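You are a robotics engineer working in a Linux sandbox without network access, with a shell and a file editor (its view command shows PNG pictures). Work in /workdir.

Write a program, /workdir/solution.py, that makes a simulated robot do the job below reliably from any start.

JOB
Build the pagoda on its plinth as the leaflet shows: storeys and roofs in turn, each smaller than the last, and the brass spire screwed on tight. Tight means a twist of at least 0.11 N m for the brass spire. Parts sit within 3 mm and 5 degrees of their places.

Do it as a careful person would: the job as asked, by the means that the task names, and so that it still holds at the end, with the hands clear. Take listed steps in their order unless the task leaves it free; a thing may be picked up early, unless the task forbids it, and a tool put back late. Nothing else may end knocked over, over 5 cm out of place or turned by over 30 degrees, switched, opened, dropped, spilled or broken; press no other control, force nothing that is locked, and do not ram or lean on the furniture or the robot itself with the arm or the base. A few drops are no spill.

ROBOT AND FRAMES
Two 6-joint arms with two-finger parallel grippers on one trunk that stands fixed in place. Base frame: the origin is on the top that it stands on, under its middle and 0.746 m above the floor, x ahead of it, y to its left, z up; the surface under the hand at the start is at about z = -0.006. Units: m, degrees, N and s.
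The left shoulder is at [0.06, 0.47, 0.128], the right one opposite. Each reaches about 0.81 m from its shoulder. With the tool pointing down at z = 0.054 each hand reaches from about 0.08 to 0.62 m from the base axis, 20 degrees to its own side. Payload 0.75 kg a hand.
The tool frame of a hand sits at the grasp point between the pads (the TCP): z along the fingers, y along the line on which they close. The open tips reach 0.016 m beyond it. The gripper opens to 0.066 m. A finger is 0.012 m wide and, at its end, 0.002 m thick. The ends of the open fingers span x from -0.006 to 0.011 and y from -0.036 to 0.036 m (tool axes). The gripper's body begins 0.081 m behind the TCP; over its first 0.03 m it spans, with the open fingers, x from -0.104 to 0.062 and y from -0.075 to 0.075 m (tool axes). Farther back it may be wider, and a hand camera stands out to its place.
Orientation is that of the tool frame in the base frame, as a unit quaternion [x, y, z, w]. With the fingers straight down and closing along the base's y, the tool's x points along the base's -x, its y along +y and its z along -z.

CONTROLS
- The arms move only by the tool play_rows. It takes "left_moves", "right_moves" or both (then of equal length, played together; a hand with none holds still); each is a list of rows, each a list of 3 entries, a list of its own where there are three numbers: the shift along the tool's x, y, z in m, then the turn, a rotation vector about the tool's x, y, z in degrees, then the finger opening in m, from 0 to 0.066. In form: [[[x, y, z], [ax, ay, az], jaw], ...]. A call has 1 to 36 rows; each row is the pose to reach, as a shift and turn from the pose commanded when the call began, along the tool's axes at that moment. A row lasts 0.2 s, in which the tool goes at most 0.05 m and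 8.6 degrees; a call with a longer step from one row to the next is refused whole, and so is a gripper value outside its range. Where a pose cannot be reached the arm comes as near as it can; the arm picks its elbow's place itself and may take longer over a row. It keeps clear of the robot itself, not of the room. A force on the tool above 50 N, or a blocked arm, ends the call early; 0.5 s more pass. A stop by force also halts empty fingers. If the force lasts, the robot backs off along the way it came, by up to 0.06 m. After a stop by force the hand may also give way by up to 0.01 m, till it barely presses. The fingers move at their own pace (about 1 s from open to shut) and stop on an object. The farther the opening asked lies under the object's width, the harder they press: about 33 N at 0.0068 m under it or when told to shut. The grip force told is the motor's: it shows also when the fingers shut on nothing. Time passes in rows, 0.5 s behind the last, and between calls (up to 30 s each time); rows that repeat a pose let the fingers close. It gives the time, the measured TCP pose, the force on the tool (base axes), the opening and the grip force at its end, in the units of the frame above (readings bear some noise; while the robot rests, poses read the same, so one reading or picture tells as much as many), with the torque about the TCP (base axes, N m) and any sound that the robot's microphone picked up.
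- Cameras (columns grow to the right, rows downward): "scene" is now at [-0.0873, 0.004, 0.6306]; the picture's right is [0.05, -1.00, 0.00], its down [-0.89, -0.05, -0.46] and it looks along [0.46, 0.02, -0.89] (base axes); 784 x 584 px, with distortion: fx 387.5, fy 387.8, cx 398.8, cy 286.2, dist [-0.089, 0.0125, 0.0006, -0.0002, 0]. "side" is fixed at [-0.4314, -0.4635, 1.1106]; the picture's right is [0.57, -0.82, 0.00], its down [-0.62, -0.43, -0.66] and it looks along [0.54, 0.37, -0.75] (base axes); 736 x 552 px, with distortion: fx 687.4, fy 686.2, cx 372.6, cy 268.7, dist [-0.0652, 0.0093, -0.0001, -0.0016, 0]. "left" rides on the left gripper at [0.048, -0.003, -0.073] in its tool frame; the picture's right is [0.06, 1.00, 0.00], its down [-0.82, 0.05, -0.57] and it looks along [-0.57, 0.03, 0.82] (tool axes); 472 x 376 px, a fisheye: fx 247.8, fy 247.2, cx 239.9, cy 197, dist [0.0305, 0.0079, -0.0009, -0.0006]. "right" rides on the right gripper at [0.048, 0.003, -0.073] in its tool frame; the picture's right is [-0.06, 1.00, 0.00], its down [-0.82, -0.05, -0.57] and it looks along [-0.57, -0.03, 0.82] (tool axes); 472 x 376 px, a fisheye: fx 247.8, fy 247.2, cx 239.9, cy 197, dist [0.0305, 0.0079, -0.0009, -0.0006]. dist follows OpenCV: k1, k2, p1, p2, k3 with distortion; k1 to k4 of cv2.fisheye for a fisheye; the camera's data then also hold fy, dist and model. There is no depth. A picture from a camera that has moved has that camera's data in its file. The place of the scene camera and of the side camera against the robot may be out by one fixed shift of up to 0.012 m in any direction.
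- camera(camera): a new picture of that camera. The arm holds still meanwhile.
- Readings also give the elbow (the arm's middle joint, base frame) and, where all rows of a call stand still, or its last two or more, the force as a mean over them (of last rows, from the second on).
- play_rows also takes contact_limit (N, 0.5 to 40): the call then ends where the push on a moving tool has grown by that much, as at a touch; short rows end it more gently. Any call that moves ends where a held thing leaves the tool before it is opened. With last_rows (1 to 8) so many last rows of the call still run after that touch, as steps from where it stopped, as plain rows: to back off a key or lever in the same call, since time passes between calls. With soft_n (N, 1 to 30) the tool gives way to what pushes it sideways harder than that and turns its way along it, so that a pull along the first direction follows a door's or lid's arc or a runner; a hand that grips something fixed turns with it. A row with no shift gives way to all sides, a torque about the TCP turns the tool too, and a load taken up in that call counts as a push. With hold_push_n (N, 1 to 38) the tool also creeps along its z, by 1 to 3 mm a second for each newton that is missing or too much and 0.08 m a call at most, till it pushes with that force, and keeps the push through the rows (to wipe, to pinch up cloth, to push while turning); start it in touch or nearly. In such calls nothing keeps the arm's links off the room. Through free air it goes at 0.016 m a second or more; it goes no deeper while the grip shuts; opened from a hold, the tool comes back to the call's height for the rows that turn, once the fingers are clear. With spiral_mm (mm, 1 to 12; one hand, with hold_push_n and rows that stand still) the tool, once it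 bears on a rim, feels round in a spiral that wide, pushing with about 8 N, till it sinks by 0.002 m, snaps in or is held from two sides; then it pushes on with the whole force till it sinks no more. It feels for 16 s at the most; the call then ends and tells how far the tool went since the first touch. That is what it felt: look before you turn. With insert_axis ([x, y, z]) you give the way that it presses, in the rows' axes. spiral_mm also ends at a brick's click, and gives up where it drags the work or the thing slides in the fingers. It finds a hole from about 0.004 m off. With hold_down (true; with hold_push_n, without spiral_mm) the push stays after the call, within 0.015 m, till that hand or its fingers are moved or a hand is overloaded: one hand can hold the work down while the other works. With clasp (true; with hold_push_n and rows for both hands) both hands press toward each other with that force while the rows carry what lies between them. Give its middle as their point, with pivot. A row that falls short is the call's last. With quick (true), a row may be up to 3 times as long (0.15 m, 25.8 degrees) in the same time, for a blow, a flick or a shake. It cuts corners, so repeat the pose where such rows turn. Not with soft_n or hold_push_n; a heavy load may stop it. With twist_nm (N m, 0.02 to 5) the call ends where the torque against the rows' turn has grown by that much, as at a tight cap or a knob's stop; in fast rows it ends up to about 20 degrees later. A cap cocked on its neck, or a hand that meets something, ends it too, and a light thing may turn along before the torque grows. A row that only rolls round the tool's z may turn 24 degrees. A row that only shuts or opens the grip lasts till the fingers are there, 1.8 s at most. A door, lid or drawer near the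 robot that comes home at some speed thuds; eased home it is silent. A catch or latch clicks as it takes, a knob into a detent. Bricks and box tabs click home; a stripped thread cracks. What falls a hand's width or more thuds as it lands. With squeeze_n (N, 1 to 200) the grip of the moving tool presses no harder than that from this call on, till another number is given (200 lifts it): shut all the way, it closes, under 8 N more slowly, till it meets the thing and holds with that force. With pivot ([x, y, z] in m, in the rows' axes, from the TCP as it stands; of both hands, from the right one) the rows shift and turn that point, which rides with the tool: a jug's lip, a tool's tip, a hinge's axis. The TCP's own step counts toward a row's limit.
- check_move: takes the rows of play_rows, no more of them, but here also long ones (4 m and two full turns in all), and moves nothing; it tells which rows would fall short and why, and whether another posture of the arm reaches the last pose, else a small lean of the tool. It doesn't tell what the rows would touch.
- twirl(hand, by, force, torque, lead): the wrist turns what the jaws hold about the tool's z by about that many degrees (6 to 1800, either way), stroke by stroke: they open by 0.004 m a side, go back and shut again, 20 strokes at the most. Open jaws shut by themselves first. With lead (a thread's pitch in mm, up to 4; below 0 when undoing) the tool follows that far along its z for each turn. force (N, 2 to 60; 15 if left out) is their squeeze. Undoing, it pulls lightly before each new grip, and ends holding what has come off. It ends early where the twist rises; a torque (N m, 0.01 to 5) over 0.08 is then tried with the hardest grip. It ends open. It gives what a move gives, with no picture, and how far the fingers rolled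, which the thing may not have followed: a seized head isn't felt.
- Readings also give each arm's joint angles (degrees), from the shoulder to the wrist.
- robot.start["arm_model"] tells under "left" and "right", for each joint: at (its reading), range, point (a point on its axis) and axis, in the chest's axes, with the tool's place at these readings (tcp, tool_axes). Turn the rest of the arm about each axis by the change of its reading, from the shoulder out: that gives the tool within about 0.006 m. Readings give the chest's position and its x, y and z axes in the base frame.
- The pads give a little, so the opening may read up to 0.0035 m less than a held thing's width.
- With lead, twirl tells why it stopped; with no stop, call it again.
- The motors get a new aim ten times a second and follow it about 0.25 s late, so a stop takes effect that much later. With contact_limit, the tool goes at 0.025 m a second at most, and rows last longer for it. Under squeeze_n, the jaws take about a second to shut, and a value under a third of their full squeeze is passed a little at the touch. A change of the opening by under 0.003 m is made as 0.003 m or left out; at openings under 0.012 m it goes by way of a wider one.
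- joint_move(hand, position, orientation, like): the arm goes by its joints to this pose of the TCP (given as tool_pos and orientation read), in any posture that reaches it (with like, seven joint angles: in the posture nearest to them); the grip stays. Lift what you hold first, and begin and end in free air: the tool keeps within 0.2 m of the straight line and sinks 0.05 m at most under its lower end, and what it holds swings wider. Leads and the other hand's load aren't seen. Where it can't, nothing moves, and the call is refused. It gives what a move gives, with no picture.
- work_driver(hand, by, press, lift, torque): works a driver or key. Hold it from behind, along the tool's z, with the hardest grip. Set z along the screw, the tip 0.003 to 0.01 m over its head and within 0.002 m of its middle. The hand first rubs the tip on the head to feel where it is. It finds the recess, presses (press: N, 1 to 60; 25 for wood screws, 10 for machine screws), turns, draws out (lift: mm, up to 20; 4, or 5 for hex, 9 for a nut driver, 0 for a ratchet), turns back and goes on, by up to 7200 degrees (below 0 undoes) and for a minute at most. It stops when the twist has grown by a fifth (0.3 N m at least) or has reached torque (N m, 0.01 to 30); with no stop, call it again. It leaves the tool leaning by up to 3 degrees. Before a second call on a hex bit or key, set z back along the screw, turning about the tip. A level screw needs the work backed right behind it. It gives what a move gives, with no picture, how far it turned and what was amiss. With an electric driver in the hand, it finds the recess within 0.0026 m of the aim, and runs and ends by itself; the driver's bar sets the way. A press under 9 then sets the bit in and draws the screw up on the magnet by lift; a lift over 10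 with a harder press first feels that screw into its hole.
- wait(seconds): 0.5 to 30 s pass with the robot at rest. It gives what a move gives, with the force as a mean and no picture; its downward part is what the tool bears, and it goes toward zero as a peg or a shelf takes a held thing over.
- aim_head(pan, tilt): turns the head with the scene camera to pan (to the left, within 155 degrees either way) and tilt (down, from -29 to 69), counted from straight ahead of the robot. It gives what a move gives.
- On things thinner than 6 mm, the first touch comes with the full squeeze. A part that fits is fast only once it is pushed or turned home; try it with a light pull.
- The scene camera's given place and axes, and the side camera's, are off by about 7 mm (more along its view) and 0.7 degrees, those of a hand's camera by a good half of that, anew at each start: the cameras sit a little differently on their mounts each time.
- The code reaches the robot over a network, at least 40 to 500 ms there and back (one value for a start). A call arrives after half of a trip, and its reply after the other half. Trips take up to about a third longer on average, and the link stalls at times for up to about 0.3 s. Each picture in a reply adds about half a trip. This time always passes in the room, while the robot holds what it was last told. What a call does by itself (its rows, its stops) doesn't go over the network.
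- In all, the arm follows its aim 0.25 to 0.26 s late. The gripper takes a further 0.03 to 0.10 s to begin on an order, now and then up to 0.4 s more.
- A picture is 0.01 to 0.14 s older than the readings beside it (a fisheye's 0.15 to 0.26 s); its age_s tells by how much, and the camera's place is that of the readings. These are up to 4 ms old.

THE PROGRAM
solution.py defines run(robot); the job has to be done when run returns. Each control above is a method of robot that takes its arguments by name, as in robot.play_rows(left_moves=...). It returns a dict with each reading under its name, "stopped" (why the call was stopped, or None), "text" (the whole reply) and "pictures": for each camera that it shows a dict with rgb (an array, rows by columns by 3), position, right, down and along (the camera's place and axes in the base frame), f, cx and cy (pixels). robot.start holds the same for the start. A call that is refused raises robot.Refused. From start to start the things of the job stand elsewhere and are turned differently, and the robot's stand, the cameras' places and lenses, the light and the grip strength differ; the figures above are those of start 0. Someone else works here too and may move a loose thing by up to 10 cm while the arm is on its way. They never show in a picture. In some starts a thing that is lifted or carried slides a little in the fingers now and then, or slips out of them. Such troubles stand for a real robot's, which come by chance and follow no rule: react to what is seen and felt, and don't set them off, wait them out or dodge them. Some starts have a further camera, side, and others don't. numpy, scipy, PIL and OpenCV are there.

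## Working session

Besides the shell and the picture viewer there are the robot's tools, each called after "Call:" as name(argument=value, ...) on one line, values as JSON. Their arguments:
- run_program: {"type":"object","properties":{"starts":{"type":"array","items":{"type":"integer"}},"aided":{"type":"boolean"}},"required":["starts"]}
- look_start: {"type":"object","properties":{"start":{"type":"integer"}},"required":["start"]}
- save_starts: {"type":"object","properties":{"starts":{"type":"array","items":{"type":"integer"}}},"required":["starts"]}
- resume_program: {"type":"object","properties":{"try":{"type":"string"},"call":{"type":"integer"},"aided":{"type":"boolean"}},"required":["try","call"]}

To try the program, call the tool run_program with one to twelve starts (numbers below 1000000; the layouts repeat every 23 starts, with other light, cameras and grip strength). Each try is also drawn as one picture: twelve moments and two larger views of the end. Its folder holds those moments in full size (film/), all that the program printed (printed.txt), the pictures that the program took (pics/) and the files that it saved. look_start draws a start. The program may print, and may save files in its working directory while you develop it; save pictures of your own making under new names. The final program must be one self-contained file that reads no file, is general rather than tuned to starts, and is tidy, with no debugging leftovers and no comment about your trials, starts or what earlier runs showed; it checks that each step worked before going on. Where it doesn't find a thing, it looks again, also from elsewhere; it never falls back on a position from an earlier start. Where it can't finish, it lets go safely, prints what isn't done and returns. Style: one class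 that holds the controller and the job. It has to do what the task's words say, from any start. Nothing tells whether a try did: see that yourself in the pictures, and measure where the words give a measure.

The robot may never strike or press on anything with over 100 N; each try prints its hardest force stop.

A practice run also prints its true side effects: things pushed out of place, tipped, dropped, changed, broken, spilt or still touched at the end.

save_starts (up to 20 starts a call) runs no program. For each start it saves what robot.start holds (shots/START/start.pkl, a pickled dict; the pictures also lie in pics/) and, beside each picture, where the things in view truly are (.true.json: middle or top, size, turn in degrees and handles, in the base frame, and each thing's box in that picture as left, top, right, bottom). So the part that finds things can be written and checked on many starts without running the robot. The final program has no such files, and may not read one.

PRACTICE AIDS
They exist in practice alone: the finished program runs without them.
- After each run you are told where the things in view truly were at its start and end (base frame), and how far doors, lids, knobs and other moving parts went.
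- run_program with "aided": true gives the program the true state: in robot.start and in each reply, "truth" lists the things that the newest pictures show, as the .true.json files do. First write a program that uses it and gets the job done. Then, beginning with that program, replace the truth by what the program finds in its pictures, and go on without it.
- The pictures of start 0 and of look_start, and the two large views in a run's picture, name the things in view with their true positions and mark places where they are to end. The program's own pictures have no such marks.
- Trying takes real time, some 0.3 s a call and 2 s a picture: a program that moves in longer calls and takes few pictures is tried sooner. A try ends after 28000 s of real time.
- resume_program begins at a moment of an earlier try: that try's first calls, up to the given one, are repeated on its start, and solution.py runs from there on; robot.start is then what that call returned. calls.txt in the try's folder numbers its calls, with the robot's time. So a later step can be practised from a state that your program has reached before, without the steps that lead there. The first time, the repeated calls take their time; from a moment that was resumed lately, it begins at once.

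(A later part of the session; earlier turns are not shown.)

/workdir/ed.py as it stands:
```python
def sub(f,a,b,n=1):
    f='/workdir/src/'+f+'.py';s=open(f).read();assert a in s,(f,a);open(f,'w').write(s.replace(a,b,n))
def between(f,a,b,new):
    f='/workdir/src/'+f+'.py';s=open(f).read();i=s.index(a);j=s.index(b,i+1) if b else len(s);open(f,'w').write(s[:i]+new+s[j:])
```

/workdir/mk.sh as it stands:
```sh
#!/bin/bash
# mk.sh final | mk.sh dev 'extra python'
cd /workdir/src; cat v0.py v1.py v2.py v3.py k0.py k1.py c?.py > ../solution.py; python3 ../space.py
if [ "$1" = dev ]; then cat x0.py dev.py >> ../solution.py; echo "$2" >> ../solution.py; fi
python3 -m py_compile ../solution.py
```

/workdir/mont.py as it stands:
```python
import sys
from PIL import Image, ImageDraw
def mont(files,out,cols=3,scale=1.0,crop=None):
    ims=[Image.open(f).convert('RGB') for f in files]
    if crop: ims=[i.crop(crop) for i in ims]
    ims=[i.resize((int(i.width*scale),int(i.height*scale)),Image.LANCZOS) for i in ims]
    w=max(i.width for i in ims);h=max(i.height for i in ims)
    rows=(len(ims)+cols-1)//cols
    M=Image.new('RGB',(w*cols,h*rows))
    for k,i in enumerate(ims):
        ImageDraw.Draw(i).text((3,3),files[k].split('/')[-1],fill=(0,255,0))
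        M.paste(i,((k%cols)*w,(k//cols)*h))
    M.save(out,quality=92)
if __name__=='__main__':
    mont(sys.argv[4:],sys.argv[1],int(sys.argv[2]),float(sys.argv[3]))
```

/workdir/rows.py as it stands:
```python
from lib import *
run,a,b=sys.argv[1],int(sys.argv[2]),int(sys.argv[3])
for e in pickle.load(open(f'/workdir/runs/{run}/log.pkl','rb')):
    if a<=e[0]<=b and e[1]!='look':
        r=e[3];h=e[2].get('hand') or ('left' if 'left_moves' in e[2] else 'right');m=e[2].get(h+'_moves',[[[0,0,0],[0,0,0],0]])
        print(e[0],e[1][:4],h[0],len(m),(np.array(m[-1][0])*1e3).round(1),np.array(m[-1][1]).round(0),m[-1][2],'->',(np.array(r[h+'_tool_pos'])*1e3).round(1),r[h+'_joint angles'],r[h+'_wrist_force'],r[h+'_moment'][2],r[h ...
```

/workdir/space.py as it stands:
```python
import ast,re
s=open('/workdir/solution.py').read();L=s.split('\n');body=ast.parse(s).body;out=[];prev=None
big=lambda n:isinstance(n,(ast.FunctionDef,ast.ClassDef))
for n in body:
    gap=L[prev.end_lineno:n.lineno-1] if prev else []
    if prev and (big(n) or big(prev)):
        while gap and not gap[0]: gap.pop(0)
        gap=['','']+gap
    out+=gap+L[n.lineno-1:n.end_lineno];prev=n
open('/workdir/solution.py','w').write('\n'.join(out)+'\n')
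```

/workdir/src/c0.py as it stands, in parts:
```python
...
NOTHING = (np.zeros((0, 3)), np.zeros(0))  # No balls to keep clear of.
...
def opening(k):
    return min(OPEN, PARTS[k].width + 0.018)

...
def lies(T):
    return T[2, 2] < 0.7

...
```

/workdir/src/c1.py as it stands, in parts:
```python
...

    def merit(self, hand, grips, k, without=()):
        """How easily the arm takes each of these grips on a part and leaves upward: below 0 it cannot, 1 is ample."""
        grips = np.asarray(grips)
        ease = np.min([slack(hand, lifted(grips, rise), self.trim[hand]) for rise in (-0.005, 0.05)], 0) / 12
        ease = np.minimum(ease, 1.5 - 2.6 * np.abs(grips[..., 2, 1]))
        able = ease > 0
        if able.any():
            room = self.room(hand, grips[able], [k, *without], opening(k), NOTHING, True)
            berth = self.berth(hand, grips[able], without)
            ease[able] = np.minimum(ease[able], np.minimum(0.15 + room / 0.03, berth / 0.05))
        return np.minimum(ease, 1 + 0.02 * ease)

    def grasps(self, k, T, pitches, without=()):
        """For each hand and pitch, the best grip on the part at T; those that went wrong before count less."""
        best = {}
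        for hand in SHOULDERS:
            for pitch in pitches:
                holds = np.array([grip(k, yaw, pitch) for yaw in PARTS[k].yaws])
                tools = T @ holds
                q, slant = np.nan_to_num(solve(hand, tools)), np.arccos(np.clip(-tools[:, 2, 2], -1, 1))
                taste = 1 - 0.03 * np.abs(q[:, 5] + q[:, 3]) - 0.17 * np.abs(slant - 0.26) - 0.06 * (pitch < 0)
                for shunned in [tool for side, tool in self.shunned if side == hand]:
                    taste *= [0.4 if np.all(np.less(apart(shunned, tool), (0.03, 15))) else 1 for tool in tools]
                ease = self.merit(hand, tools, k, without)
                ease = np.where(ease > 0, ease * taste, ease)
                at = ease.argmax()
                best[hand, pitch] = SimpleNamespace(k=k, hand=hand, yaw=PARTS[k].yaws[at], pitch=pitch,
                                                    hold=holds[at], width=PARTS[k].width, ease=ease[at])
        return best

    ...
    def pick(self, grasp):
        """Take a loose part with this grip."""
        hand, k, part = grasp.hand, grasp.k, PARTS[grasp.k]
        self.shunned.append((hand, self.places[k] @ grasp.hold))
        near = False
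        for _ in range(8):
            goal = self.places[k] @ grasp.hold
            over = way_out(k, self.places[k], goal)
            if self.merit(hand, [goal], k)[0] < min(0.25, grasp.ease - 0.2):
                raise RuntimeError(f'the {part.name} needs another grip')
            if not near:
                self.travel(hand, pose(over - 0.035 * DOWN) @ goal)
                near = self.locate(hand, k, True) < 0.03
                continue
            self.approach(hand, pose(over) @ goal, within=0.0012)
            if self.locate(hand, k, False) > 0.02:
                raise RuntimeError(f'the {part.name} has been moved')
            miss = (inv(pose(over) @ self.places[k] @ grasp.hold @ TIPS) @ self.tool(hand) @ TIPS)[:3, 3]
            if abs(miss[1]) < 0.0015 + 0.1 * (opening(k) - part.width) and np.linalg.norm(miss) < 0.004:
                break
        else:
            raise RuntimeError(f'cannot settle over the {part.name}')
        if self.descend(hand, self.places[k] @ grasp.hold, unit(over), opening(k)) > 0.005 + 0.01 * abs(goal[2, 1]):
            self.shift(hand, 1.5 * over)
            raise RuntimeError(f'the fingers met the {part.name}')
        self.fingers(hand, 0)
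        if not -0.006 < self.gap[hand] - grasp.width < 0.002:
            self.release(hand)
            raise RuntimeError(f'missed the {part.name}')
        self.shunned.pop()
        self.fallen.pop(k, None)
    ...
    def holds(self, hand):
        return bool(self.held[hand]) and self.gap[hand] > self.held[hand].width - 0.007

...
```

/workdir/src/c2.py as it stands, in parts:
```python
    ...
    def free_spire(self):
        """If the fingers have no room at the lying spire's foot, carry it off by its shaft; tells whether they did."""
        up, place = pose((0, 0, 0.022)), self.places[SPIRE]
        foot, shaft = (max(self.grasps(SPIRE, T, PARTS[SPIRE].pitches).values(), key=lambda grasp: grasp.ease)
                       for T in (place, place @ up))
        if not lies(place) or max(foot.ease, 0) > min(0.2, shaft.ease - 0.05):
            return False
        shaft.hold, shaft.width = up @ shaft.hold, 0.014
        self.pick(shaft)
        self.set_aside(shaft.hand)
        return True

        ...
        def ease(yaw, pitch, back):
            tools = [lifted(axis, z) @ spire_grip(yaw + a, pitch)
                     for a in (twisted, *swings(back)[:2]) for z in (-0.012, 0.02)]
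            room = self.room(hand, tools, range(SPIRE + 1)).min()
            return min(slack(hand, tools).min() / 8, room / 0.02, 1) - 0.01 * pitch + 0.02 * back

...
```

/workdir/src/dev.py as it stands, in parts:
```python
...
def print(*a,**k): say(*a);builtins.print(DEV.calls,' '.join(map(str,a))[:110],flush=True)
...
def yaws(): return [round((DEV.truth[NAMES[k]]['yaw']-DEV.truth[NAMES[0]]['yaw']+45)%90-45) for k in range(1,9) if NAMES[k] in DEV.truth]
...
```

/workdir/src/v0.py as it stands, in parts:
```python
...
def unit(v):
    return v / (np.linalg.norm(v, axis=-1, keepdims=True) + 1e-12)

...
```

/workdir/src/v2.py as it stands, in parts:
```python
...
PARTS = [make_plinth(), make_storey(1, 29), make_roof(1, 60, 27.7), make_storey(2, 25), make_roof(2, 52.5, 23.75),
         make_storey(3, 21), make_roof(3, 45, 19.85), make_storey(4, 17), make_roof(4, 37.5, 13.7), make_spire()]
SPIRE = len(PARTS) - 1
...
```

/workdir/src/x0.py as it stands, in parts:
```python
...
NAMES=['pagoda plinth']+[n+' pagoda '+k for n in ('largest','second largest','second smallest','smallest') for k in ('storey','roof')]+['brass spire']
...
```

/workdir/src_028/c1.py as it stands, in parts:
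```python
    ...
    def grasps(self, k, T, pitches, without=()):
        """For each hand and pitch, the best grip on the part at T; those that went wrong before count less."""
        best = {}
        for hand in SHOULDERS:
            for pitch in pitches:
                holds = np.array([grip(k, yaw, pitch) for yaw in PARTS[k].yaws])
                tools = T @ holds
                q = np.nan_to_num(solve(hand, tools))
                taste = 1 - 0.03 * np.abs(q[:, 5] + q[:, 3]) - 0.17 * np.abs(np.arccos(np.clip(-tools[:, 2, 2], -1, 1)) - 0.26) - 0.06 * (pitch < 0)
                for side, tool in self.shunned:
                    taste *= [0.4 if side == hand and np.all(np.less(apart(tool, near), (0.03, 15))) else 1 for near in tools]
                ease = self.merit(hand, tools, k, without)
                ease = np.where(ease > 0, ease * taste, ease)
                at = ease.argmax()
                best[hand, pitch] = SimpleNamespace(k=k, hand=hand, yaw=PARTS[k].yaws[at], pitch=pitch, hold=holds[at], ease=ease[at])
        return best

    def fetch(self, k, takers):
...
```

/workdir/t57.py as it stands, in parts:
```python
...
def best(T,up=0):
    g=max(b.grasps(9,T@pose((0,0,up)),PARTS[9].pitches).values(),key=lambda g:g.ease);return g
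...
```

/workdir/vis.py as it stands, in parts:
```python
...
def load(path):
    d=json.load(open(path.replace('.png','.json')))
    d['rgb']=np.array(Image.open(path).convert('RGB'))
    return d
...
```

```bash
cd /workdir && grep -v "approach\|swivel.* 22 " runs/048_start216315/log.txt | cut -c1-170 | head -70; grep "swivel.* 22 " runs/048_start216315/log.txt | tail -22
```

```text
375 survey [0, 9] [164. -21.  -4.] [0.163, -0.02, 0.014] 166.0
375 stance ('right', 0.035) (np.float64(77.00129806584323), 5, 110)
375 pick right 9 348 68 0.41 [ 52.  36.  87. -43.  56. -59.] at [ 0.48 -0.15  0.01] [-0.98 -0.   -0.21] t 619.1
379  locate right 9 moved 36.4 0.50 0.25 trim [ 0.3 -0.3  0.   1.2 -2.2  0.4]
379 Trouble: the spire needs another grip
382 survey [0, 9] [164. -21.  -4.] [0.163, -0.02, 0.014] 166.0
382 stance ('right', 0.035) (np.float64(77.00511207919604), 5, 110)
382 pick right 9 24 90 0.10 [  48.   36.   83.  -31.   57. -153.] at [ 0.5  -0.12  0.01] [-0.98  0.   -0.21] t 635.6
385  locate right 9 moved 3.2 0.56 0.18 trim [ 0.3 -0.3  0.   1.2 -2.2  0.4]
388  locate right 9 moved 3.7 0.60 0.15 trim 
391 Trouble: the fingers met the spire
395 survey [0, 9] [164. -21.  -4.] [0.163, -0.02, 0.014] 166.0
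395 stance ('right', 0.035) (np.float64(77.00282744113692), 5, 110)
395 pick right 9 24 73 0.10 [  49.   29.  101.  -52.   34. -133.] at [ 0.5  -0.12  0.01] [-0.98  0.   -0.21] t 666.0
398  locate right 9 moved 1.7 0.49 0.22 0.49 trim [ 0.3 -0.3  0.   1.2 -2.2  0.4]
405  locate right 9 moved 0.6 0.54 0.17 trim 
408 Trouble: the fingers met the spire
412 survey [0, 9] [164. -21.  -4.] [0.163, -0.02, 0.014] 166.0
412 stance ('right', 0.035) (np.float64(76.99896245891001), 5, 110)
412 pick right 9 204 -68 0.06 [ 48.  29. 103. -62.  31.  56.] at [ 0.5  -0.12  0.01] [-0.98  0.   -0.21] t 705.7
414  locate right 9 moved 1.2 0.61 0.23 trim [ 0.3 -0.3  0.   1.2 -2.2  0.4]
418  locate right 9 moved 1.2 0.68 0.11 trim 
421 Trouble: the fingers met the spire
424 survey [0, 9] [164. -21.  -4.] [0.163, -0.02, 0.014] 166.0
424 stance ('right', 0.035) (np.float64(76.99747798015608), 5, 110)
424 Trouble: no hand can take the spire
425 survey [0, 9] [164. -21.  -4.] [0.163, -0.02, 0.014] 166.0
425 stance ('right', 0.035) (np.float64(77.00255143748643), 5, 110)
425 pick right 9 336 78 0.41 [ 47.  27. 101. -43.  32. -61.] at [ 0.48 -0.15  0.01] [-0.98  0.   -0.21] t 730.4
428  locate right 9 moved 36.8 0.48 0.28 0.48 trim [ 0.3 -0.3  0.   1.2 -2.2  0.4]
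428 Trouble: the spire needs another grip
430 Not done: the spire is not set, the spire is not tight.
430 end 748.6
```

```bash
cd /workdir && R=runs/048_start216315; python3 mont.py m.jpg 2 0.7 $R/v379r.jpg $R/v385r.jpg $R/v388r.jpg $R/v418r.jpg; python3 rows.py 048_start216315 386 391;python3 rows.py 048_start216315 404 408; python3 rows.py 048_start216315 417 421; python3 - <<'E'
from lib import *
for e in pickle.load(open('runs/048_start216315/log.pkl','rb')):
    if e[1]=='look' and e[0] in (385,395): print(e[3]['places'][9],e[4][NAMES[9]],e[4].get('pagoda leaflet'))
E
```

```text
386 play r 6 [-11.3 -18.3  40.8] [-0. -1. -1.] 0.066 -> [ 459.6 -147.1   25.1] [49.2, 34.9, 0.0, 82.4, -31.5, 60.7, -154.2] [0.7, 0.5, 2.1] 0.01 0.0659 
387 play r 7 [2.  3.1 0.6] [-0. -0.  0.] 0.066 -> [ 463.4 -148.7   28.1] [48.6, 34.9, 0.0, 81.7, -31.0, 61.1, -155.2] [0.0, 0.1, 1.6] 0.03 0.0659 
389 play r 3 [-0.  0.  0.] [ 0. -0.  0.] 0.040999999999999995 -> [ 463.3 -148.9   26.8] [48.6, 35.1, 0.0, 81.7, -31.0, 61.1, -155.2] [-1.4, -1.0, 1.3] 0.01 0.0407 
390 play r 5 [-2.5 -0.5 11.9] [ 0.  0. -0.] 0.040999999999999995 -> [ 465.3 -150.    19.1] [48.3, 35.8, 0.0, 82.1, -31.2, 59.8, -154.8] [-4.2, 0.5, 7.8] 0.09 0.0403 
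391 play r 5 [ 12.6   0.7 -42.6] [0. 1. 0.] 0.040999999999999995 -> [ 459.8 -143.9   38. ] [49.3, 34.8, 0.0, 79.9, -30.3, 63.8, -155.5] [-0.3, -0.6, -2.6] 0.0 0.0407 
404 play r 7 [-0.5 -0.3 -0.4] [-0. -0. -0.] 0.066 -> [ 465.6 -151.9   26.6] [49.0, 27.8, 0.0, 99.4, -50.5, 39.2, -136.5] [0.6, -0.4, 1.2] -0.02 0.0659 
406 play r 3 [0. 0. 0.] [0. 0. 0.] 0.040999999999999995 -> [ 465.5 -151.5   26.2] [49.0, 27.8, 0.0, 99.5, -50.6, 38.9, -136.6] [0.2, 0.9, 1.5] -0.05 0.0407 
407 play r 5 [-6.5  3.4 13.4] [-0. -0.  0.] 0.040999999999999995 -> [ 467.9 -154.8   17.7] [48.5, 28.5, 0.0, 100.3, -52.5, 37.5, -134.6] [-4.3, -0.9, 8.3] 0.09 0.0403 
408 play r 5 [ 25.2   1.4 -36.6] [0. 1. 1.] 0.040999999999999995 -> [ 462.2 -147.8   38.8] [49.6, 26.7, 0.0, 98.3, -47.7, 41.3, -139.0] [-0.1, 0.1, -2.6] -0.03 0.0407 
417 play r 7 [-0.5  1.2  1. ] [ 0.  0. -0.] 0.066 -> [ 470.5 -144.3   30.1] [49.1, 27.4, 0.0, 101.4, -58.4, 35.0, 50.8] [0.5, 0.1, 1.4] -0.02 0.0659 
419 play r 3 [0. 0. 0.] [ 0. -0.  0.] 0.040999999999999995 -> [ 470.5 -144.5   29.1] [49.1, 27.5, 0.0, 101.4, -58.5, 35.0, 51.1] [0.0, -0.5, 1.9] -0.02 0.0407 
420 play r 5 [ 7.3  0.6 10.9] [-0. -0. -0.] 0.040999999999999995 -> [ 471.  -142.5   21.2] [49.2, 28.5, 0.0, 101.6, -60.8, 33.9, 53.4] [-7.0, -2.1, 9.4] 0.11 0.0403 
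421 play r 5 [-28.6  -1.9 -34.2] [-0. -1.  0.] 0.040999999999999995 -> [ 465.7 -137.4   40.2] [50.3, 26.7, 0.0, 100.1, -55.6, 37.0, 48.4] [-0.3, -0.8, -2.6] 0.03 0.0407 
[[ 0.16  0.65 -0.75  0.5 ]
 [ 0.13 -0.76 -0.63 -0.12]
 [-0.98  0.   -0.21  0.01]
 [ 0.    0.    0.    1.  ]] {'name': 'brass spire', 'centre': [0.472, -0.145, 0.002], 'size': [0.023, 0.023, 0.055], 'yaw': 126.0, 'tilt': 102, 'foot_top_z': [-0.018, 0.022]} {'name': 'pagoda leaflet', 'centre': [0.631, -0.016, 0.126], 'size': [0.42, 0.193, 0.265], 'yaw': -106.0, 'tilt': 0, 'foot_top_z': [-0.006, 0.259]}
[[ 0.16  0.66 -0.74  0.5 ]
 [ 0.14 -0.75 -0.64 -0.12]
 [-0.98  0.   -0.21  0.01]
 [ 0.    0.    0.    1.  ]] {'name': 'brass spire', 'centre': [0.472, -0.145, 0.002], 'size': [0.023, 0.023, 0.055], 'yaw': 126.0, 'tilt': 102, 'foot_top_z': [-0.018, 0.022]} {'name': 'pagoda leaflet', 'centre': [0.631, -0.016, 0.126], 'size': [0.42, 0.193, 0.265], 'yaw': -106.0, 'tilt': 0, 'foot_top_z': [-0.006, 0.259]}
```

View /workdir/m.jpg

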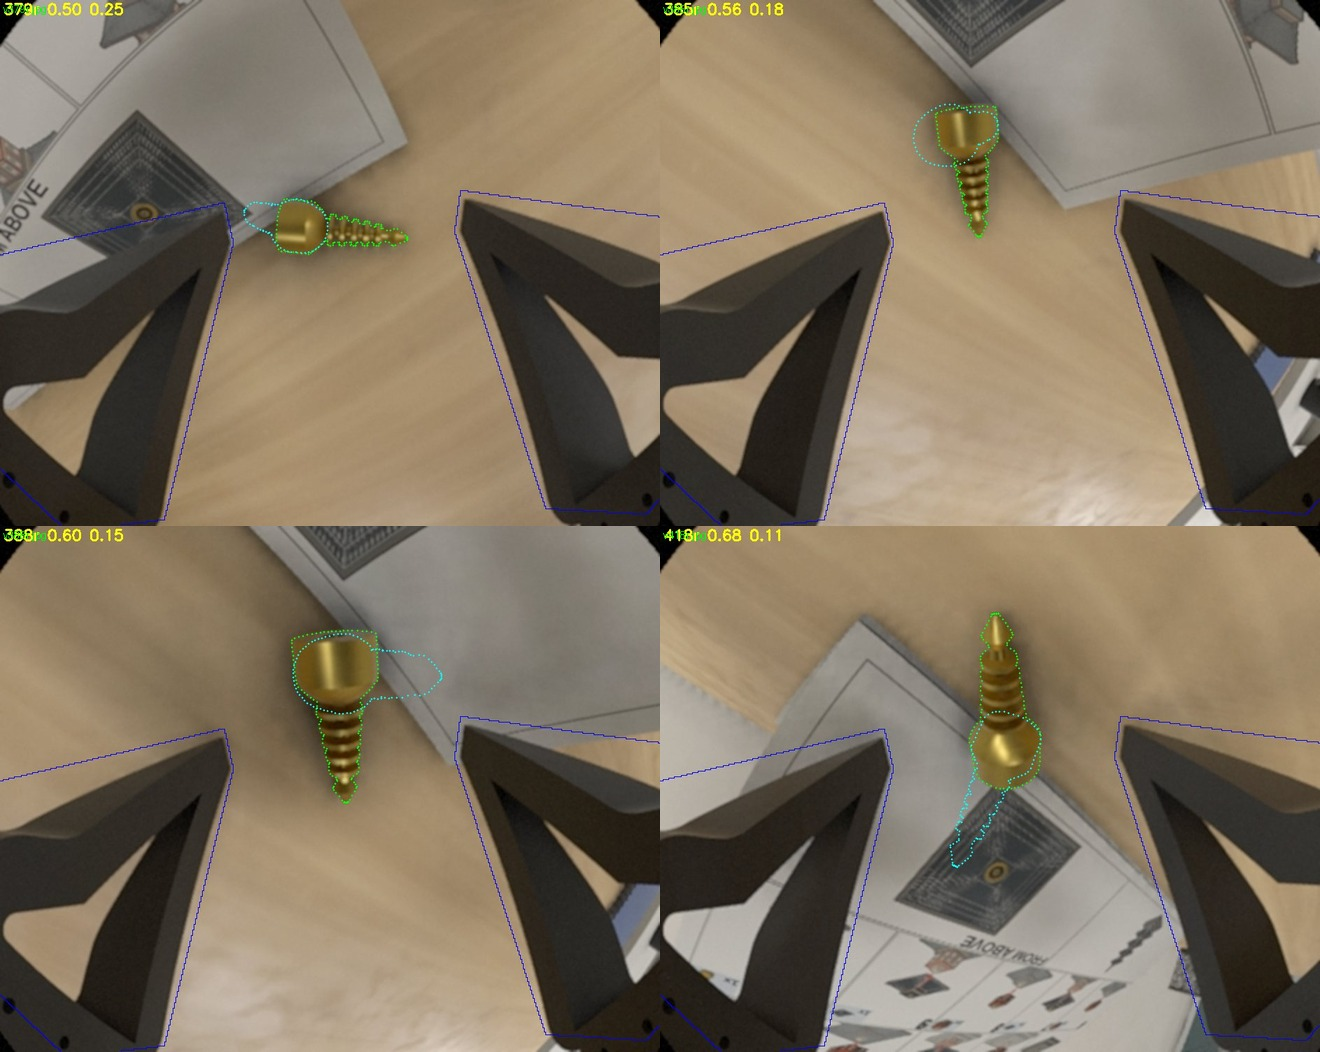

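```bash
cd /workdir && cat > e.py <<'E'
from ed import *
sub('c1',"def merit(self, hand, grips, k, without=()):","def merit(self, hand, grips, k, without=(), jaw=None):")
sub('c1',"[k, *without], opening(k), NOTHING, True)","[k, *without], jaw or opening(k), NOTHING, True)")
sub('c1',"def grasps(self, k, T, pitches, without=()):","def grasps(self, k, T, pitches, without=(), jaw=None):")
sub('c1',"- 0.06 * (pitch < 0)\n","- 0.06 * (pitch < 0)\n                taste -= 2 * np.minimum(tools[:, 2, 1] ** 2, 0.2)\n")
sub('c1',"self.merit(hand, tools, k, without)","self.merit(hand, tools, k, without, jaw)")
between('c1',"                best[hand, pitch] = Simple","        return best","""                best[hand, pitch] = SimpleNamespace(k=k, hand=hand, yaw=PARTS[k].yaws[at], pitch=pitch, hold=holds[at],
                                                    width=PARTS[k].width, jaw=jaw or opening(k), ease=ease[at])
""")
sub('c1',"self.merit(hand, [goal], k)[0]","self.merit(hand, [goal], k, jaw=grasp.jaw)[0]")
sub('c1',"(opening(k) - part.width)","(grasp.jaw - grasp.width)")
sub('c1',"unit(over), opening(k))","unit(over), grasp.jaw)")
between('c2',"        foot, shaft = (max","        if not lies(place)","""        foot, shaft = (max(self.grasps(SPIRE, T, PARTS[SPIRE].pitches, jaw=jaw).values(), key=lambda grasp: grasp.ease)
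                       for T, jaw in ((place, None), (place @ up, 0.023)))
""")
E
python3 e.py && ./mk.sh dev "
VERBOSE=True
RESUME='/workdir/runs/046_start216315/state368.pkl'
def MAIN(b):
    b.note(b.robot.start);b.head=(1,1);b.fallen[9]=b.places.pop(9);b.troubles=10
    for h in SHOULDERS: b.jaw[h]=0;b.reset(h)
    b.build()
"
```

```text
(no output)
```

Call:
resume_program(try="045_start216315", call=350, aided=true)

```text
start 216315: the program ran to its end; ended at 1300 s after 332 calls; force stops 0; side effects: none; picture: runs/049_start216315/film.png
truly, at the start (base frame, m): pagoda plinth middle [0.163, -0.02, 0.014], turned 166.0 degrees; largest pagoda storey middle [0.06, -0.274, 0.014], turned 168.0 degrees; largest pagoda roof middle [0.477, 0.429, 0.013], turned 164.0 degrees; second largest pagoda storey middle [0.312, 0.31, 0.014], turned 17.0 degrees; second largest pagoda roof middle [0.349, -0.035, 0.013], turned 53.0 degrees; second smallest pagoda storey middle [0.214, -0.262, 0.014], turned 155.0 degrees; second smallest pagoda roof middle [0.227, 0.208, 0.013], turned 72.0 degrees; smallest pagoda storey middle [0.543, 0.29, 0.014], turned 79.0 degrees; smallest pagoda roof middle [0.371, -0.3, 0.012], turned 157.0 degrees; brass spire middle [0.446, -0.126, 0.002], turned -88.0 degrees; pagoda leaflet middle [0.631, -0.016, 0.126], turned -106.0 degrees
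truly, at the end (base frame, m): pagoda plinth middle [0.163, -0.02, 0.014], turned 166.0 degrees; largest pagoda storey middle [0.163, -0.02, 0.045], turned 166.0 degrees; largest pagoda roof middle [0.163, -0.02, 0.074], turned 77.0 degrees; second largest pagoda roof middle [0.162, -0.02, 0.132], turned -14.0 degrees; second smallest pagoda roof middle [0.162, -0.019, 0.19], turned -14.0 degrees; smallest pagoda storey middle [0.162, -0.019, 0.219], turned -14.0 degrees; smallest pagoda roof middle [0.162, -0.019, 0.247], turned 166.0 degrees; brass spire middle [0.162, -0.019, 0.284], turned -17.0 degrees; notebook middle [0.521, -0.6, 0.0], turned -107.0 degrees
379 Trouble: the spire needs another grip
398 Trouble: the right arm stopped short: stopped in row 5 (right hand): the held thing left the tool; the command
405 Trouble: the spire needs another grip
700 The pagoda is built; the twist on the spire read 0.31 N m.
```

```bash
cd /workdir && grep -v "approach\|swivel.* 22 " runs/049_start216315/log.txt | cut -c1-170 | head -70; grep "swivel.* 22 " runs/049_start216315/log.txt | tail -22
```

```text
375 survey [0, 9] [164. -21.  -4.] [0.163, -0.02, 0.014] 166.0
375 stance ('right', 0.035) (np.float64(77.00129806584323), 5, 110)
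375 pick right 9 348 68 0.37 [ 52.  36.  87. -43.  56. -59.] at [ 0.48 -0.15  0.01] [-0.98 -0.   -0.21] t 619.1
379  locate right 9 moved 36.3 0.44 0.27 0.45 trim [ 0.3 -0.3  0.   1.2 -2.2  0.4]
379 Trouble: the spire needs another grip
382 survey [0, 9] [164. -21.  -4.] [0.163, -0.02, 0.014] 166.0
382 stance ('right', 0.035) (np.float64(77.00371918425148), 5, 110)
382 pick right 9 12 78 0.17 [  43.   28.   97.  -24.   33. -159.] at [ 0.5  -0.12  0.01] [-0.98  0.   -0.21] t 636.0
385  locate right 9 moved 2.0 0.57 0.39 trim [ 0.3 -0.3  0.   1.2 -2.2  0.4]
391  locate right 9 moved 0.4 0.63 0.24 trim 
397    ! play_rows stopped in row 5 (right hand): the held thing left the tool; the comma None
398 Trouble: the right arm stopped short: stopped in row 5 (right hand): the held thing left the tool; the commanded pose is now the measured one
402 survey [0, 9] [164. -21.  -4.] [0.163, -0.02, 0.014] 166.0
402 stance ('right', 0.035) (np.float64(77.00157862132271), 5, 110)
402 pick right 9 0 68 0.64 [ 50.  31.  95. -44.  47. -87.] at [ 0.47 -0.16  0.01] [-0.98 -0.   -0.21] t 680.2
405  locate right 9 moved 28.4 0.55 0.37 trim [ 0.3 -0.3  0.   1.2 -2.2  0.4]
405 Trouble: the spire needs another grip
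408 survey [0, 9] [164. -21.  -4.] [0.163, -0.02, 0.014] 166.0
408 stance ('right', 0.035) (np.float64(76.99678164677638), 5, 110)
408 pick right 9 12 90 0.28 [  44.   33.   86.  -18.   54. -156.] at [ 0.5  -0.14  0.01] [-0.98  0.   -0.21] t 696.7
411  locate right 9 moved 1.9 0.59 0.34 trim [ 0.3 -0.3  0.   1.2 -2.2  0.4]
414  locate right 9 moved 1.1 0.56 0.30 trim 
422  hold 0.75 [-35.1   1.6 -19.1  -6.4  84.1 -11.9] gap 0.0111
427 survey [0] [164. -21.  -4.] [0.163, -0.02, 0.014] 166.0
427 put right [ 0.3  -0.47  0.01]
429  hold 0.77 [-36.3   1.6 -15.3  -6.5  86.9 -11.5] gap 0.0111
436  lower None [0.6, 1.2, 11.5]
441 survey [0, 9] [164. -21.  -4.] [0.163, -0.02, 0.014] 166.0
441 stance ('right', 0.035) (np.float64(77.00455947341945), 5, 110)
441 pick right 9 0 68 0.97 [ -0.  20. 114.  -0.  80.  -0.] at [ 0.3  -0.47  0.01] [-0.98  0.   -0.21] t 756.2
444  locate right 9 moved 1.0 0.61 0.38 trim [ 0.3 -0.3  0.   1.2 -2.2  0.4]
446  locate right 9 moved 0.7 0.67 0.38 trim 
452  hold 0.79 [-12.1   0.4 -16.6   1.3  64.9  -0.5] gap 0.0211
452 put right [ 0.3 -0.4 -0. ]
454  hold 0.75 [-12.4   0.4 -16.2   1.2  65.4  -0.4] gap 0.0211
460  lower None [0.3, -0.5, 3.0]
466 survey [0, 9] [164. -21.  -4.] [0.163, -0.02, 0.014] 166.0
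466 stance ('right', 0.035) (np.float64(77.01303008722184), 5, 110)
466 pick right 9 312 5 1.00 [ 18.  -5. 141.  -1.  39.   7.] at [ 0.31 -0.39 -0.  ] [0. 0. 1.] t 798.6
468  locate right 9 moved 9.5 0.23 0.77 trim [ 0.3 -0.3  0.   1.2 -2.2  0.4]
471  locate right 9 moved 0.9 0.41 0.76 trim 
477  hold 0.80 [ -0.3   0.3 -18.8  -1.8   4.9 -41.6] gap 0.0218
480  hold 0.79 [ -0.4   0.3 -18.7  -1.7   4.8 -41.4] gap 0.0218
480  tower right 0.62 [ 0.8 -1.6 -0.1  0.3  0.4  0.9] [ 0.3 -0.5  0.1  1.1 -2.2  0.5]
481  hold 0.79 [ -0.4   0.3 -18.7  -1.7   4.8 -41.2] gap 0.0218
481  spire 0.79 0.60 [-3.6  2.4 27.7] [-0.   0.4] true [-3. -3. 26.] yaw -15.0 tilt 0 roof 167.0 0 plinth 166.0 [-1.0, -6.7, -5.9] [0.02, -0.01, -0.02]
488  hold 0.81 [ -0.4   0.3 -18.7  -1.8   4.8 -40.9] gap 0.0218
488  spire 0.81 0.60 [ 0.3 -0.5 12.4] [ 0.1 -0.2] true [ 1.  0. 11.] yaw -16.0 tilt 0 roof 167.0 0 plinth 166.0 [0.3, 6.4, 2.8] [-0.04, 0.01, 0.02]
493  lower None [-0.5, 0.6, 1.4]
494  hold 0.81 [ -0.3   0.3 -18.8  -1.7   4.8 -40.7] gap 0.0218
494  spire 0.81 0.60 [ 0.1 -0.2  6.5] [ 0.1 -0.2] true [0. 0. 6.] yaw -15.0 tilt 0 roof 167.0 0 plinth 166.0 [-0.5, 0.6, 1.4] [0.06, 0.06, 0.0]
494 caught True
497 stance ('right', 0.012) (np.float64(77.01303008722184), 0, 150)
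498  top 0.60 0.75 h 6.2 [165.3 -21.7 259.8] 77.8 true [0. 0. 5.] yaw -15.0 tilt 0 roof 167.0 0 plinth 166.0 t 851.2
499   swivel 227.0 -3 [ 1.4 -1.9  5.1] M -0.04 [-0.3, -0.4, 0.3] 0.0659
500  top 0.49 0.70 h 5.2 [166.9 -20.8 260.2] 78.1 true [0. 0. 5.] yaw -15.0 tilt 0 roof 167.0 0 plinth 166.0 t 854.9
503   swivel 97.0 6 [-0.5 -2.  -1.8] M 0.06 [-0.9, -5.7, -0.3] 0.0207
504   swivel -33.0 6 [-0.7 -0.5 -2.3] M 0.07 [-1.3, -5.2, 0.3] 0.0204
505   swivel -73.0 6 [-0.7  0.1 -2.1] M 0.07 [-0.4, -1.4, -0.4] 0.0204
506   swivel -73.0 0 [-0.7 -0.4 -0.3] M 0.08 [-1.1, -0.9, 0.7] 0.0204
510   swivel 227.0 -3 [0.4 0.  0.7] M -0.02 [-0.2, 2.8, -0.4] 0.0655
511  top 0.67 0.69 h 5.0 [167.3 -21.1 260. ] 59.5 true [0. 0. 5.] yaw 44.0 tilt 0 roof 149.0 0 plinth 166.0 t 882.8
515   swivel 97.0 6 [-0.7 -1.7 -0.5] M 0.06 [0.1, -1.5, -0.2] 0.0218
516   swivel -33.0 6 [-0.7 -0.5 -1. ] M 0.03 [0.2, -0.7, -0.5] 0.0218
517   swivel -73.0 6 [-0.8 -0.7 -1. ] M 0.05 [-0.5, -2.1, 0.8] 0.0218
518   swivel -73.0 0 [-0.8 -0.9 -0.2] M 0.02 [-0.2, -1.0, -0.1] 0.0218
522   swivel 227.0 -3 [0.5 0.1 4.5] M -0.05 [1.3, 3.6, 1.4] 0.0659
523  top 0.63 0.66 h 3.6 [166.4 -21.6 260.2] 58.3 true [0. 0. 4.] yaw 105.0 tilt 0 roof 147.0 0 plinth 166.0 t 912.7
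528   swivel 97.0 6 [ 0.3 -2.   0.2] M 0.05 [-0.9, 0.4, -0.1] 0.0204
529   swivel -33.0 6 [-0.3 -1.2  0.5] M -0.00 [-0.5, -1.3, 0.6] 0.0204
612   swivel 3.0 22 [-1.6  0.  -3.2] M 0.06 [0.6, 3.9, 16.2] 0.0218
613   swivel -11.0 22 [-1.7 -0.2 -3.2] M 0.08 [-1.0, -1.7, 12.9] 0.0218
614   swivel -25.0 22 [-1.5  0.  -3.3] M 0.06 [-1.2, -2.3, 11.9] 0.0218
615   swivel -39.0 22 [-0.4  0.6 -3.8] M 0.07 [-0.8, 3.3, 16.5] 0.0218
616   swivel -53.0 22 [-0.5  0.7 -3.7] M 0.03 [0.5, 2.5, 16.6] 0.0218
617   swivel -67.0 22 [-0.5  0.2 -3.8] M 0.05 [-0.4, 3.5, 15.6] 0.0218
618   swivel -73.0 22 [-0.3 -0.3 -3.8] M 0.04 [-1.3, -3.2, 12.4] 0.0218
630   swivel 213.0 22 [-0.  -0.9 -1. ] M 0.07 [1.1, 1.7, 16.1] 0.0211
631   swivel 199.0 22 [-0.4 -0.9 -1.3] M 0.05 [0.1, -1.5, 15.0] 0.0211
632   swivel 185.0 22 [-0.3 -1.1 -1.5] M 0.04 [-0.5, -3.7, 15.3] 0.0211
633   swivel 171.0 22 [-0.3 -0.3 -1.9] M 0.05 [0.2, -0.7, 14.8] 0.0207
634   swivel 157.0 22 [-0.2 -0.6 -2.6] M 0.03 [0.0, -0.5, 12.4] 0.0204
635   swivel 143.0 22 [-0.2 -0.2 -2.7] M 0.09 [-0.5, -4.0, 12.9] 0.0204
636   swivel 129.0 22 [-0.3 -0.1 -2.8] M 0.14 [-0.4, 1.0, 15.7] 0.0204
637   swivel 115.0 22 [-0.4 -0.2 -3.1] M 0.17 [-0.4, -4.7, 11.5] 0.0204
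638   swivel 112.0 22 [-0.4  0.7 -3.4] M 0.17 [1.4, 1.5, 15.9] 0.0204
639   swivel 109.0 22 [-0.8  0.4 -3.4] M 0.22 [-0.1, -3.2, 11.8] 0.0204
640   swivel 106.0 22 [-0.8  0.5 -3.7] M 0.30 [-0.2, -1.0, 13.8] 0.0207
651   swivel 103.0 22 [-0.4 -0.  -1.1] M 0.21 [0.5, 1.2, 16.5] 0.0215
652   swivel 100.0 22 [-0.6  0.1 -1.6] M 0.22 [1.6, 3.8, 17.4] 0.0215
653   swivel 97.0 22 [-0.6 -0.7 -1.6] M 0.27 [0.9, -1.7, 12.9] 0.0215
654   swivel 94.0 22 [-0.9 -0.4 -2.2] M 0.31 [1.3, 3.2, 16.7] 0.0218
```

```bash
cd /workdir && ./mk.sh dev 'VERBOSE=False' && (python3 mock.py 'range(23)' > m0.txt 2>&1 &) ; nproc
```

```text
2
```

Call:
run_program(starts=[253,254,255,256,257,258,259,260,261,262,263,105101], aided=true)

```text
start 253: the simulator could not run this start; take another

start 254: the program ran to its end; ended at 150 s after 75 calls; force stops 0; side effects: none; picture: runs/050_start254/film.png
truly, at the start (base frame, m): pagoda plinth middle [0.228, -0.285, 0.02], turned -70.0 degrees; largest pagoda storey middle [0.445, -0.05, 0.02], turned -166.0 degrees; largest pagoda roof middle [0.207, 0.282, 0.019], turned 10.0 degrees; second largest pagoda storey middle [0.243, 0.123, 0.02], turned -128.0 degrees; second largest pagoda roof middle [0.37, -0.253, 0.019], turned -72.0 degrees; second smallest pagoda storey middle [0.426, -0.355, 0.02], turned -97.0 degrees; second smallest pagoda roof middle [0.293, -0.011, 0.019], turned -155.0 degrees; smallest pagoda storey middle [0.252, -0.164, 0.02], turned 149.0 degrees; smallest pagoda roof middle [0.628, -0.427, 0.018], turned 7.0 degrees; brass spire middle [0.191, -0.067, 0.008], turned -89.0 degrees; pagoda leaflet middle [0.679, -0.056, 0.132], turned -82.0 degrees
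truly, at the end (base frame, m): pagoda plinth middle [0.228, -0.285, 0.02], turned -70.0 degrees; largest pagoda storey middle [0.214, -0.3, 0.058], turned -162.0 degrees; largest pagoda roof middle [0.207, 0.282, 0.019], turned 10.0 degrees; second largest pagoda storey middle [0.243, 0.123, 0.02], turned -128.0 degrees; second largest pagoda roof middle [0.37, -0.253, 0.019], turned -72.0 degrees; second smallest pagoda storey middle [0.426, -0.355, 0.02], turned -97.0 degrees; second smallest pagoda roof middle [0.293, -0.011, 0.019], turned -155.0 degrees; smallest pagoda storey middle [0.252, -0.164, 0.02], turned 149.0 degrees; smallest pagoda roof middle [0.628, -0.427, 0.018], turned 7.0 degrees; brass spire middle [0.191, -0.067, 0.008], turned -89.0 degrees; pen pot middle [0.546, 0.598, 0.049], turned -75.0 degrees
30 Trouble: the right arm stopped short: stopped in row 5 (right hand): the held thing left the tool; the command
56 Trouble: the right arm stopped short: stopped in row 5 (right hand): the held thing left the tool; the command
62 Trouble: no hand can take the storey 1
63 Trouble: no hand can take the storey 1
64 Trouble: no hand can take the storey 1
65 Trouble: no hand can take the storey 1
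66 Trouble: no hand can take the storey 1
67 Trouble: no hand can take the storey 1
68 Trouble: no hand can take the storey 1
69 Trouble: no hand can take the storey 1
70 Trouble: no hand can take the storey 1
71 Trouble: no hand can take the storey 1
72 Trouble: no hand can take the storey 1
73 Trouble: no hand can take the storey 1
74 Trouble: no hand can take the storey 1
75 Trouble: no hand can take the storey 1
75 Not done: the storey 1 is not set, the roof 1 is not set, the storey 2 is not set, the roof 2 is not set, the

start 255: the simulator could not run this start; take another

start 256: the simulator could not run this start; take another

start 257: the simulator could not run this start; take another

start 258: the simulator could not run this start; take another

start 259: the simulator could not run this start; take another

start 260: the simulator could not run this start; take another

start 261: the simulator could not run this start; take another

start 262: the simulator could not run this start; take another

start 263: the simulator could not run this start; take another

start 105101: the simulator could not run this start; take another
```

```bash
cd /workdir; ls -d runs/050*; for d in runs/050*; do echo $d $(ls $d | wc -l) $(tail -1 $d/log.txt 2>/dev/null | cut -c1-100); done; df -h /workdir /tmp | cat; free -m; du -sh runs; cat m0.txt; cut -c1-200 runs/050_start254/log.txt | head -40
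```

```text
runs/050_start105101
runs/050_start253
runs/050_start254
runs/050_start255
runs/050_start256
runs/050_start257
runs/050_start258
runs/050_start259
runs/050_start260
runs/050_start261
runs/050_start262
runs/050_start263
runs/050_start105101 129 497 top 0.63 0.72 h 1.7 [251.1 -5. 259.3] 0.1 true [0. 0. 2.] yaw 172.0 tilt 0 roof 180.0 0 plint
runs/050_start253 127 444 top 0.62 0.68 h 1.1 [164.3 -21.7 257.9] 57.6 true [0. 0. 1.] yaw 70.0 tilt 0 roof 147.0 0 plint
runs/050_start254 54 75 end 109.7
runs/050_start255 129 509 top 0.49 0.75 h 1.4 [209.5 -59.6 260.4] 64.5 true [0. 0. 1.] yaw 160.0 tilt 0 roof -116.0 0 pli
runs/050_start256 129 480 top 0.63 0.68 h 0.9 [ 150.1 -114.8 257.3] 68.7 true [0. 0. 1.] yaw 152.0 tilt 0 roof 68.0 0 pl
runs/050_start257 141 508 top 0.63 0.71 h 4.9 [112.1 173.7 256.6] 35.8 true [0. 0. 5.] yaw 59.0 tilt 0 roof 36.0 0 plinth
runs/050_start258 133 473 top 0.71 0.77 h 1.9 [249.5 37.7 263.7] 41.2 true [0. 0. 1.] yaw -157.0 tilt 0 roof -48.0 0 pli
runs/050_start259 143 537 top 0.72 0.71 h 1.7 [338.4 157.8 258.2] -8.4 true [0. 0. 1.] yaw -174.0 tilt 0 roof -98.0 0 pli
runs/050_start260 141 492 top 0.51 0.71 h 4.3 [338.9 144.6 257.6] -12.3 true [0. 0. 4.] yaw 117.0 tilt 0 roof 168.0 0 pli
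runs/050_start261 153 576 top 0.64 0.63 h 2.9 [217.6 185.6 254. ] -12.6 true [0. 0. 3.] yaw 125.0 tilt 0 roof -102.0 0 pl
runs/050_start262 129 478 top 0.70 0.82 h 1.0 [131.7 106.7 259.5] 0.8 true [0. 0. 0.] yaw -138.0 tilt 0 roof 1.0 0 plinth
runs/050_start263 130 525 top 0.63 0.70 h 1.6 [218.5 -13.7 256.1] -17.2 true [0. 0. 2.] yaw -155.0 tilt 0 roof -17.0 0 pl
Filesystem      Size  Used Avail Use% Mounted on
/dev/vda        252G   15G   67G  18% /
/dev/vda        252G   15G   67G  18% /
               total        used        free      shared  buff/cache   available
Mem:            3987         395        2548          13        1297        3592
Swap:              0           0           0
13G	runs
0 OK  1r10 2l10 3l10 4l10 5r10 6l10 7l20 8r10 9r78 9r5 5s
1 OK  1r10 2l0 2r36 3r20 4r-20 5r10 6r20 7r-20 8r10 9l102 9l68 9r0 5s
2 OK  1r10 2l10 3l-10 4l20 5r10 6r20 7l30 8r-20 9r78/0.5 9r0 5s
3 OK  1l20 2l20 3l20/0.5 4r10 5r10 6r20 7l30 8r10 9r78/0.4 9r0 6s
4 OK  1r36 2l10 3l10 4l10 5r0 5l36 6l10 7l10 8l36 9l102 9l68 9l0 5s
5 OK  1r10 2l10 3l10 4r10 5r20 6l20 7l-20 8r30 9r-102 9r68 9l5 5s
6 OK  1l36 2l10 3l20 4l10 5r0 5l36 6l20 7l10 8r0 8l36 9r78 9l0 5s
7 OK  1r36 2l10 3l10 4l10 5l36 6l20 7l10 8r0 8l36 9r-102 9r68 9l0 13s
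8 OK  1l20 2l10 3l10 4l20 5r0 5l36 6l10 7l10 8r0 8l36 9r68 9l0 16s
9 OK  1l10 2l10 3l0 4r20 5r20 6l10 7r30 8r36/0.5 9r68 9l0 16s
10 OK  1r10 2l10 3l10 4r10 5r10 6l10 7r20 8r20 9r68 9r10 6s
11 OK  1l20 2l10 3l10 4l0 5r36 6l10 7l-10 8r0 8l36 9r68 9l0 5s
12 OK  1r10 2l10 3l10 4r10 5r10 6l10 7l10 8r36 9r102 9r68 9r5 5s
13 OK  1r10 2l20 3l10 4r10 5r10 6l10 7l20 8r30 9r68 9l5 5s
14 OK  1r10 2l10 3l-20 4r20 5r10 6l10 7l20 8r20 9r68 9r20 8s
15 OK  1r10 2l10 3l0 4r10 5r20 6l30 7l20 8r30 9r68 9l25 6s
16 OK  1r10 2l10 3l20 4r10 5r10 6l20 7r36 8r10 9r102 9r68 9r0 7s
17 OK  1r10 2l20 3l20 4r10 5r0 6l36 7r10 8r20 9r68 9r15 8s
18 OK  1r0 2l10 3l10 4r10 5l20 6l20 7l30 8r30 9r68 9l10 7s
19 OK  1r10 2l10 3l10 4r20 5r20 6l20 7l-10/0.4 8r36 9r68 9l0 7s
20 OK  1r10 2l10 3l20 4r10 5r10 6l10 7l-10 8r20 9r68 9l10 7s
21 OK  1r10 2l30 3l36 4l36 5r-10 6l0 6r36 7r30 8r36 9r-102/0.3 9r73 9r25 6s
22 OK  1l30 2l30 3l30 4r10 5r10 6l0 6r36 7l0 7r36 8r20 9l68 9r30 6s
16 survey [0, 1, 2, 3, 4, 5, 6, 7, 8, 9] [ 229. -285.   -3.] [0.228, -0.285, 0.02] -70.0
16 pick right 1 0 10 1.00 [49. 44. 60. -6. 67. 38.] at [ 0.45 -0.05 -0.  ] [0. 0. 1.] t 16.9
18  locate right 1 moved 2.3 0.83 trim [ 0.5  0.2  0.1 -2.   0.5 -3.1]
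22  locate right 1 moved 0.7 0.78 trim 
29    ! play_rows stopped in row 5 (right hand): the held thing left the tool; the comma None
30 Trouble: the right arm stopped short: stopped in row 5 (right hand): the held thing left the tool; the commanded pose is now the measured one
33 survey [0, 1, 2, 3, 4, 5, 6, 7, 8, 9] [ 229. -285.   -3.] [0.228, -0.285, 0.02] -70.0
33 pick right 1 0 10 1.00 [ 48.  37.  73.   3.  60. -18.] at [ 0.42 -0.06 -0.  ] [0. 0. 1.] t 49.7
36  locate right 1 moved 3.4 0.83 0.84 trim [ 0.5  0.2  0.1 -2.   0.5 -3.1]
40  locate right 1 moved 0.3 0.80 trim 
51  tower left 0.64 [ 1.8  1.1  1.7  0.1  0.3 -0.7] [-0.9  0.2 -0.5  2.9 -0.2  1.9]
53  offset 0.83 0.62 [ 3.7  3.7 48.9  1.7 -0.3  1.8] true [-2.7  4.2 48.   2. ] tilt 0 [1.9, 2.3, -1.8]
55    ! play_rows stopped in row 5 (right hand): the held thing left the tool; the comma None
56 Trouble: the right arm stopped short: stopped in row 5 (right hand): the held thing left the tool; the commanded pose is now the measured one
62 survey [0, 1, 2, 3, 4, 5, 6, 7, 8, 9] [ 229. -285.   -3.] [0.228, -0.285, 0.02] -70.0
62 Trouble: no hand can take the storey 1
63 survey [0, 1, 2, 3, 4, 5, 6, 7, 8, 9] [ 229. -285.   -3.] [0.228, -0.285, 0.02] -70.0
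63 Trouble: no hand can take the storey 1
64 survey [0, 1, 2, 3, 4, 5, 6, 7, 8, 9] [ 229. -285.   -3.] [0.228, -0.285, 0.02] -70.0
64 Trouble: no hand can take the storey 1
65 survey [0, 1, 2, 3, 4, 5, 6, 7, 8, 9] [ 229. -285.   -3.] [0.228, -0.285, 0.02] -70.0
65 Trouble: no hand can take the storey 1
66 survey [0, 1, 2, 3, 4, 5, 6, 7, 8, 9] [ 229. -285.   -3.] [0.228, -0.285, 0.02] -70.0
66 Trouble: no hand can take the storey 1
67 survey [0, 1, 2, 3, 4, 5, 6, 7, 8, 9] [ 229. -285.   -3.] [0.228, -0.285, 0.02] -70.0
67 Trouble: no hand can take the storey 1
68 survey [0, 1, 2, 3, 4, 5, 6, 7, 8, 9] [ 229. -285.   -3.] [0.228, -0.285, 0.02] -70.0
68 Trouble: no hand can take the storey 1
69 survey [0, 1, 2, 3, 4, 5, 6, 7, 8, 9] [ 229. -285.   -3.] [0.228, -0.285, 0.02] -70.0
69 Trouble: no hand can take the storey 1
70 survey [0, 1, 2, 3, 4, 5, 6, 7, 8, 9] [ 229. -285.   -3.] [0.228, -0.285, 0.02] -70.0
70 Trouble: no hand can take the storey 1
71 survey [0, 1, 2, 3, 4, 5, 6, 7, 8, 9] [ 229. -285.   -3.] [0.228, -0.285, 0.02] -70.0
71 Trouble: no hand can take the storey 1
72 survey [0, 1, 2, 3, 4, 5, 6, 7, 8, 9] [ 229. -285.   -3.] [0.228, -0.285, 0.02] -70.0
72 Trouble: no hand can take the storey 1
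73 survey [0, 1, 2, 3, 4, 5, 6, 7, 8, 9] [ 229. -285.   -3.] [0.228, -0.285, 0.02] -70.0
73 Trouble: no hand can take the storey 1
74 survey [0, 1, 2, 3, 4, 5, 6, 7, 8, 9] [ 229. -285.   -3.] [0.228, -0.285, 0.02] -70.0
74 Trouble: no hand can take the storey 1
```

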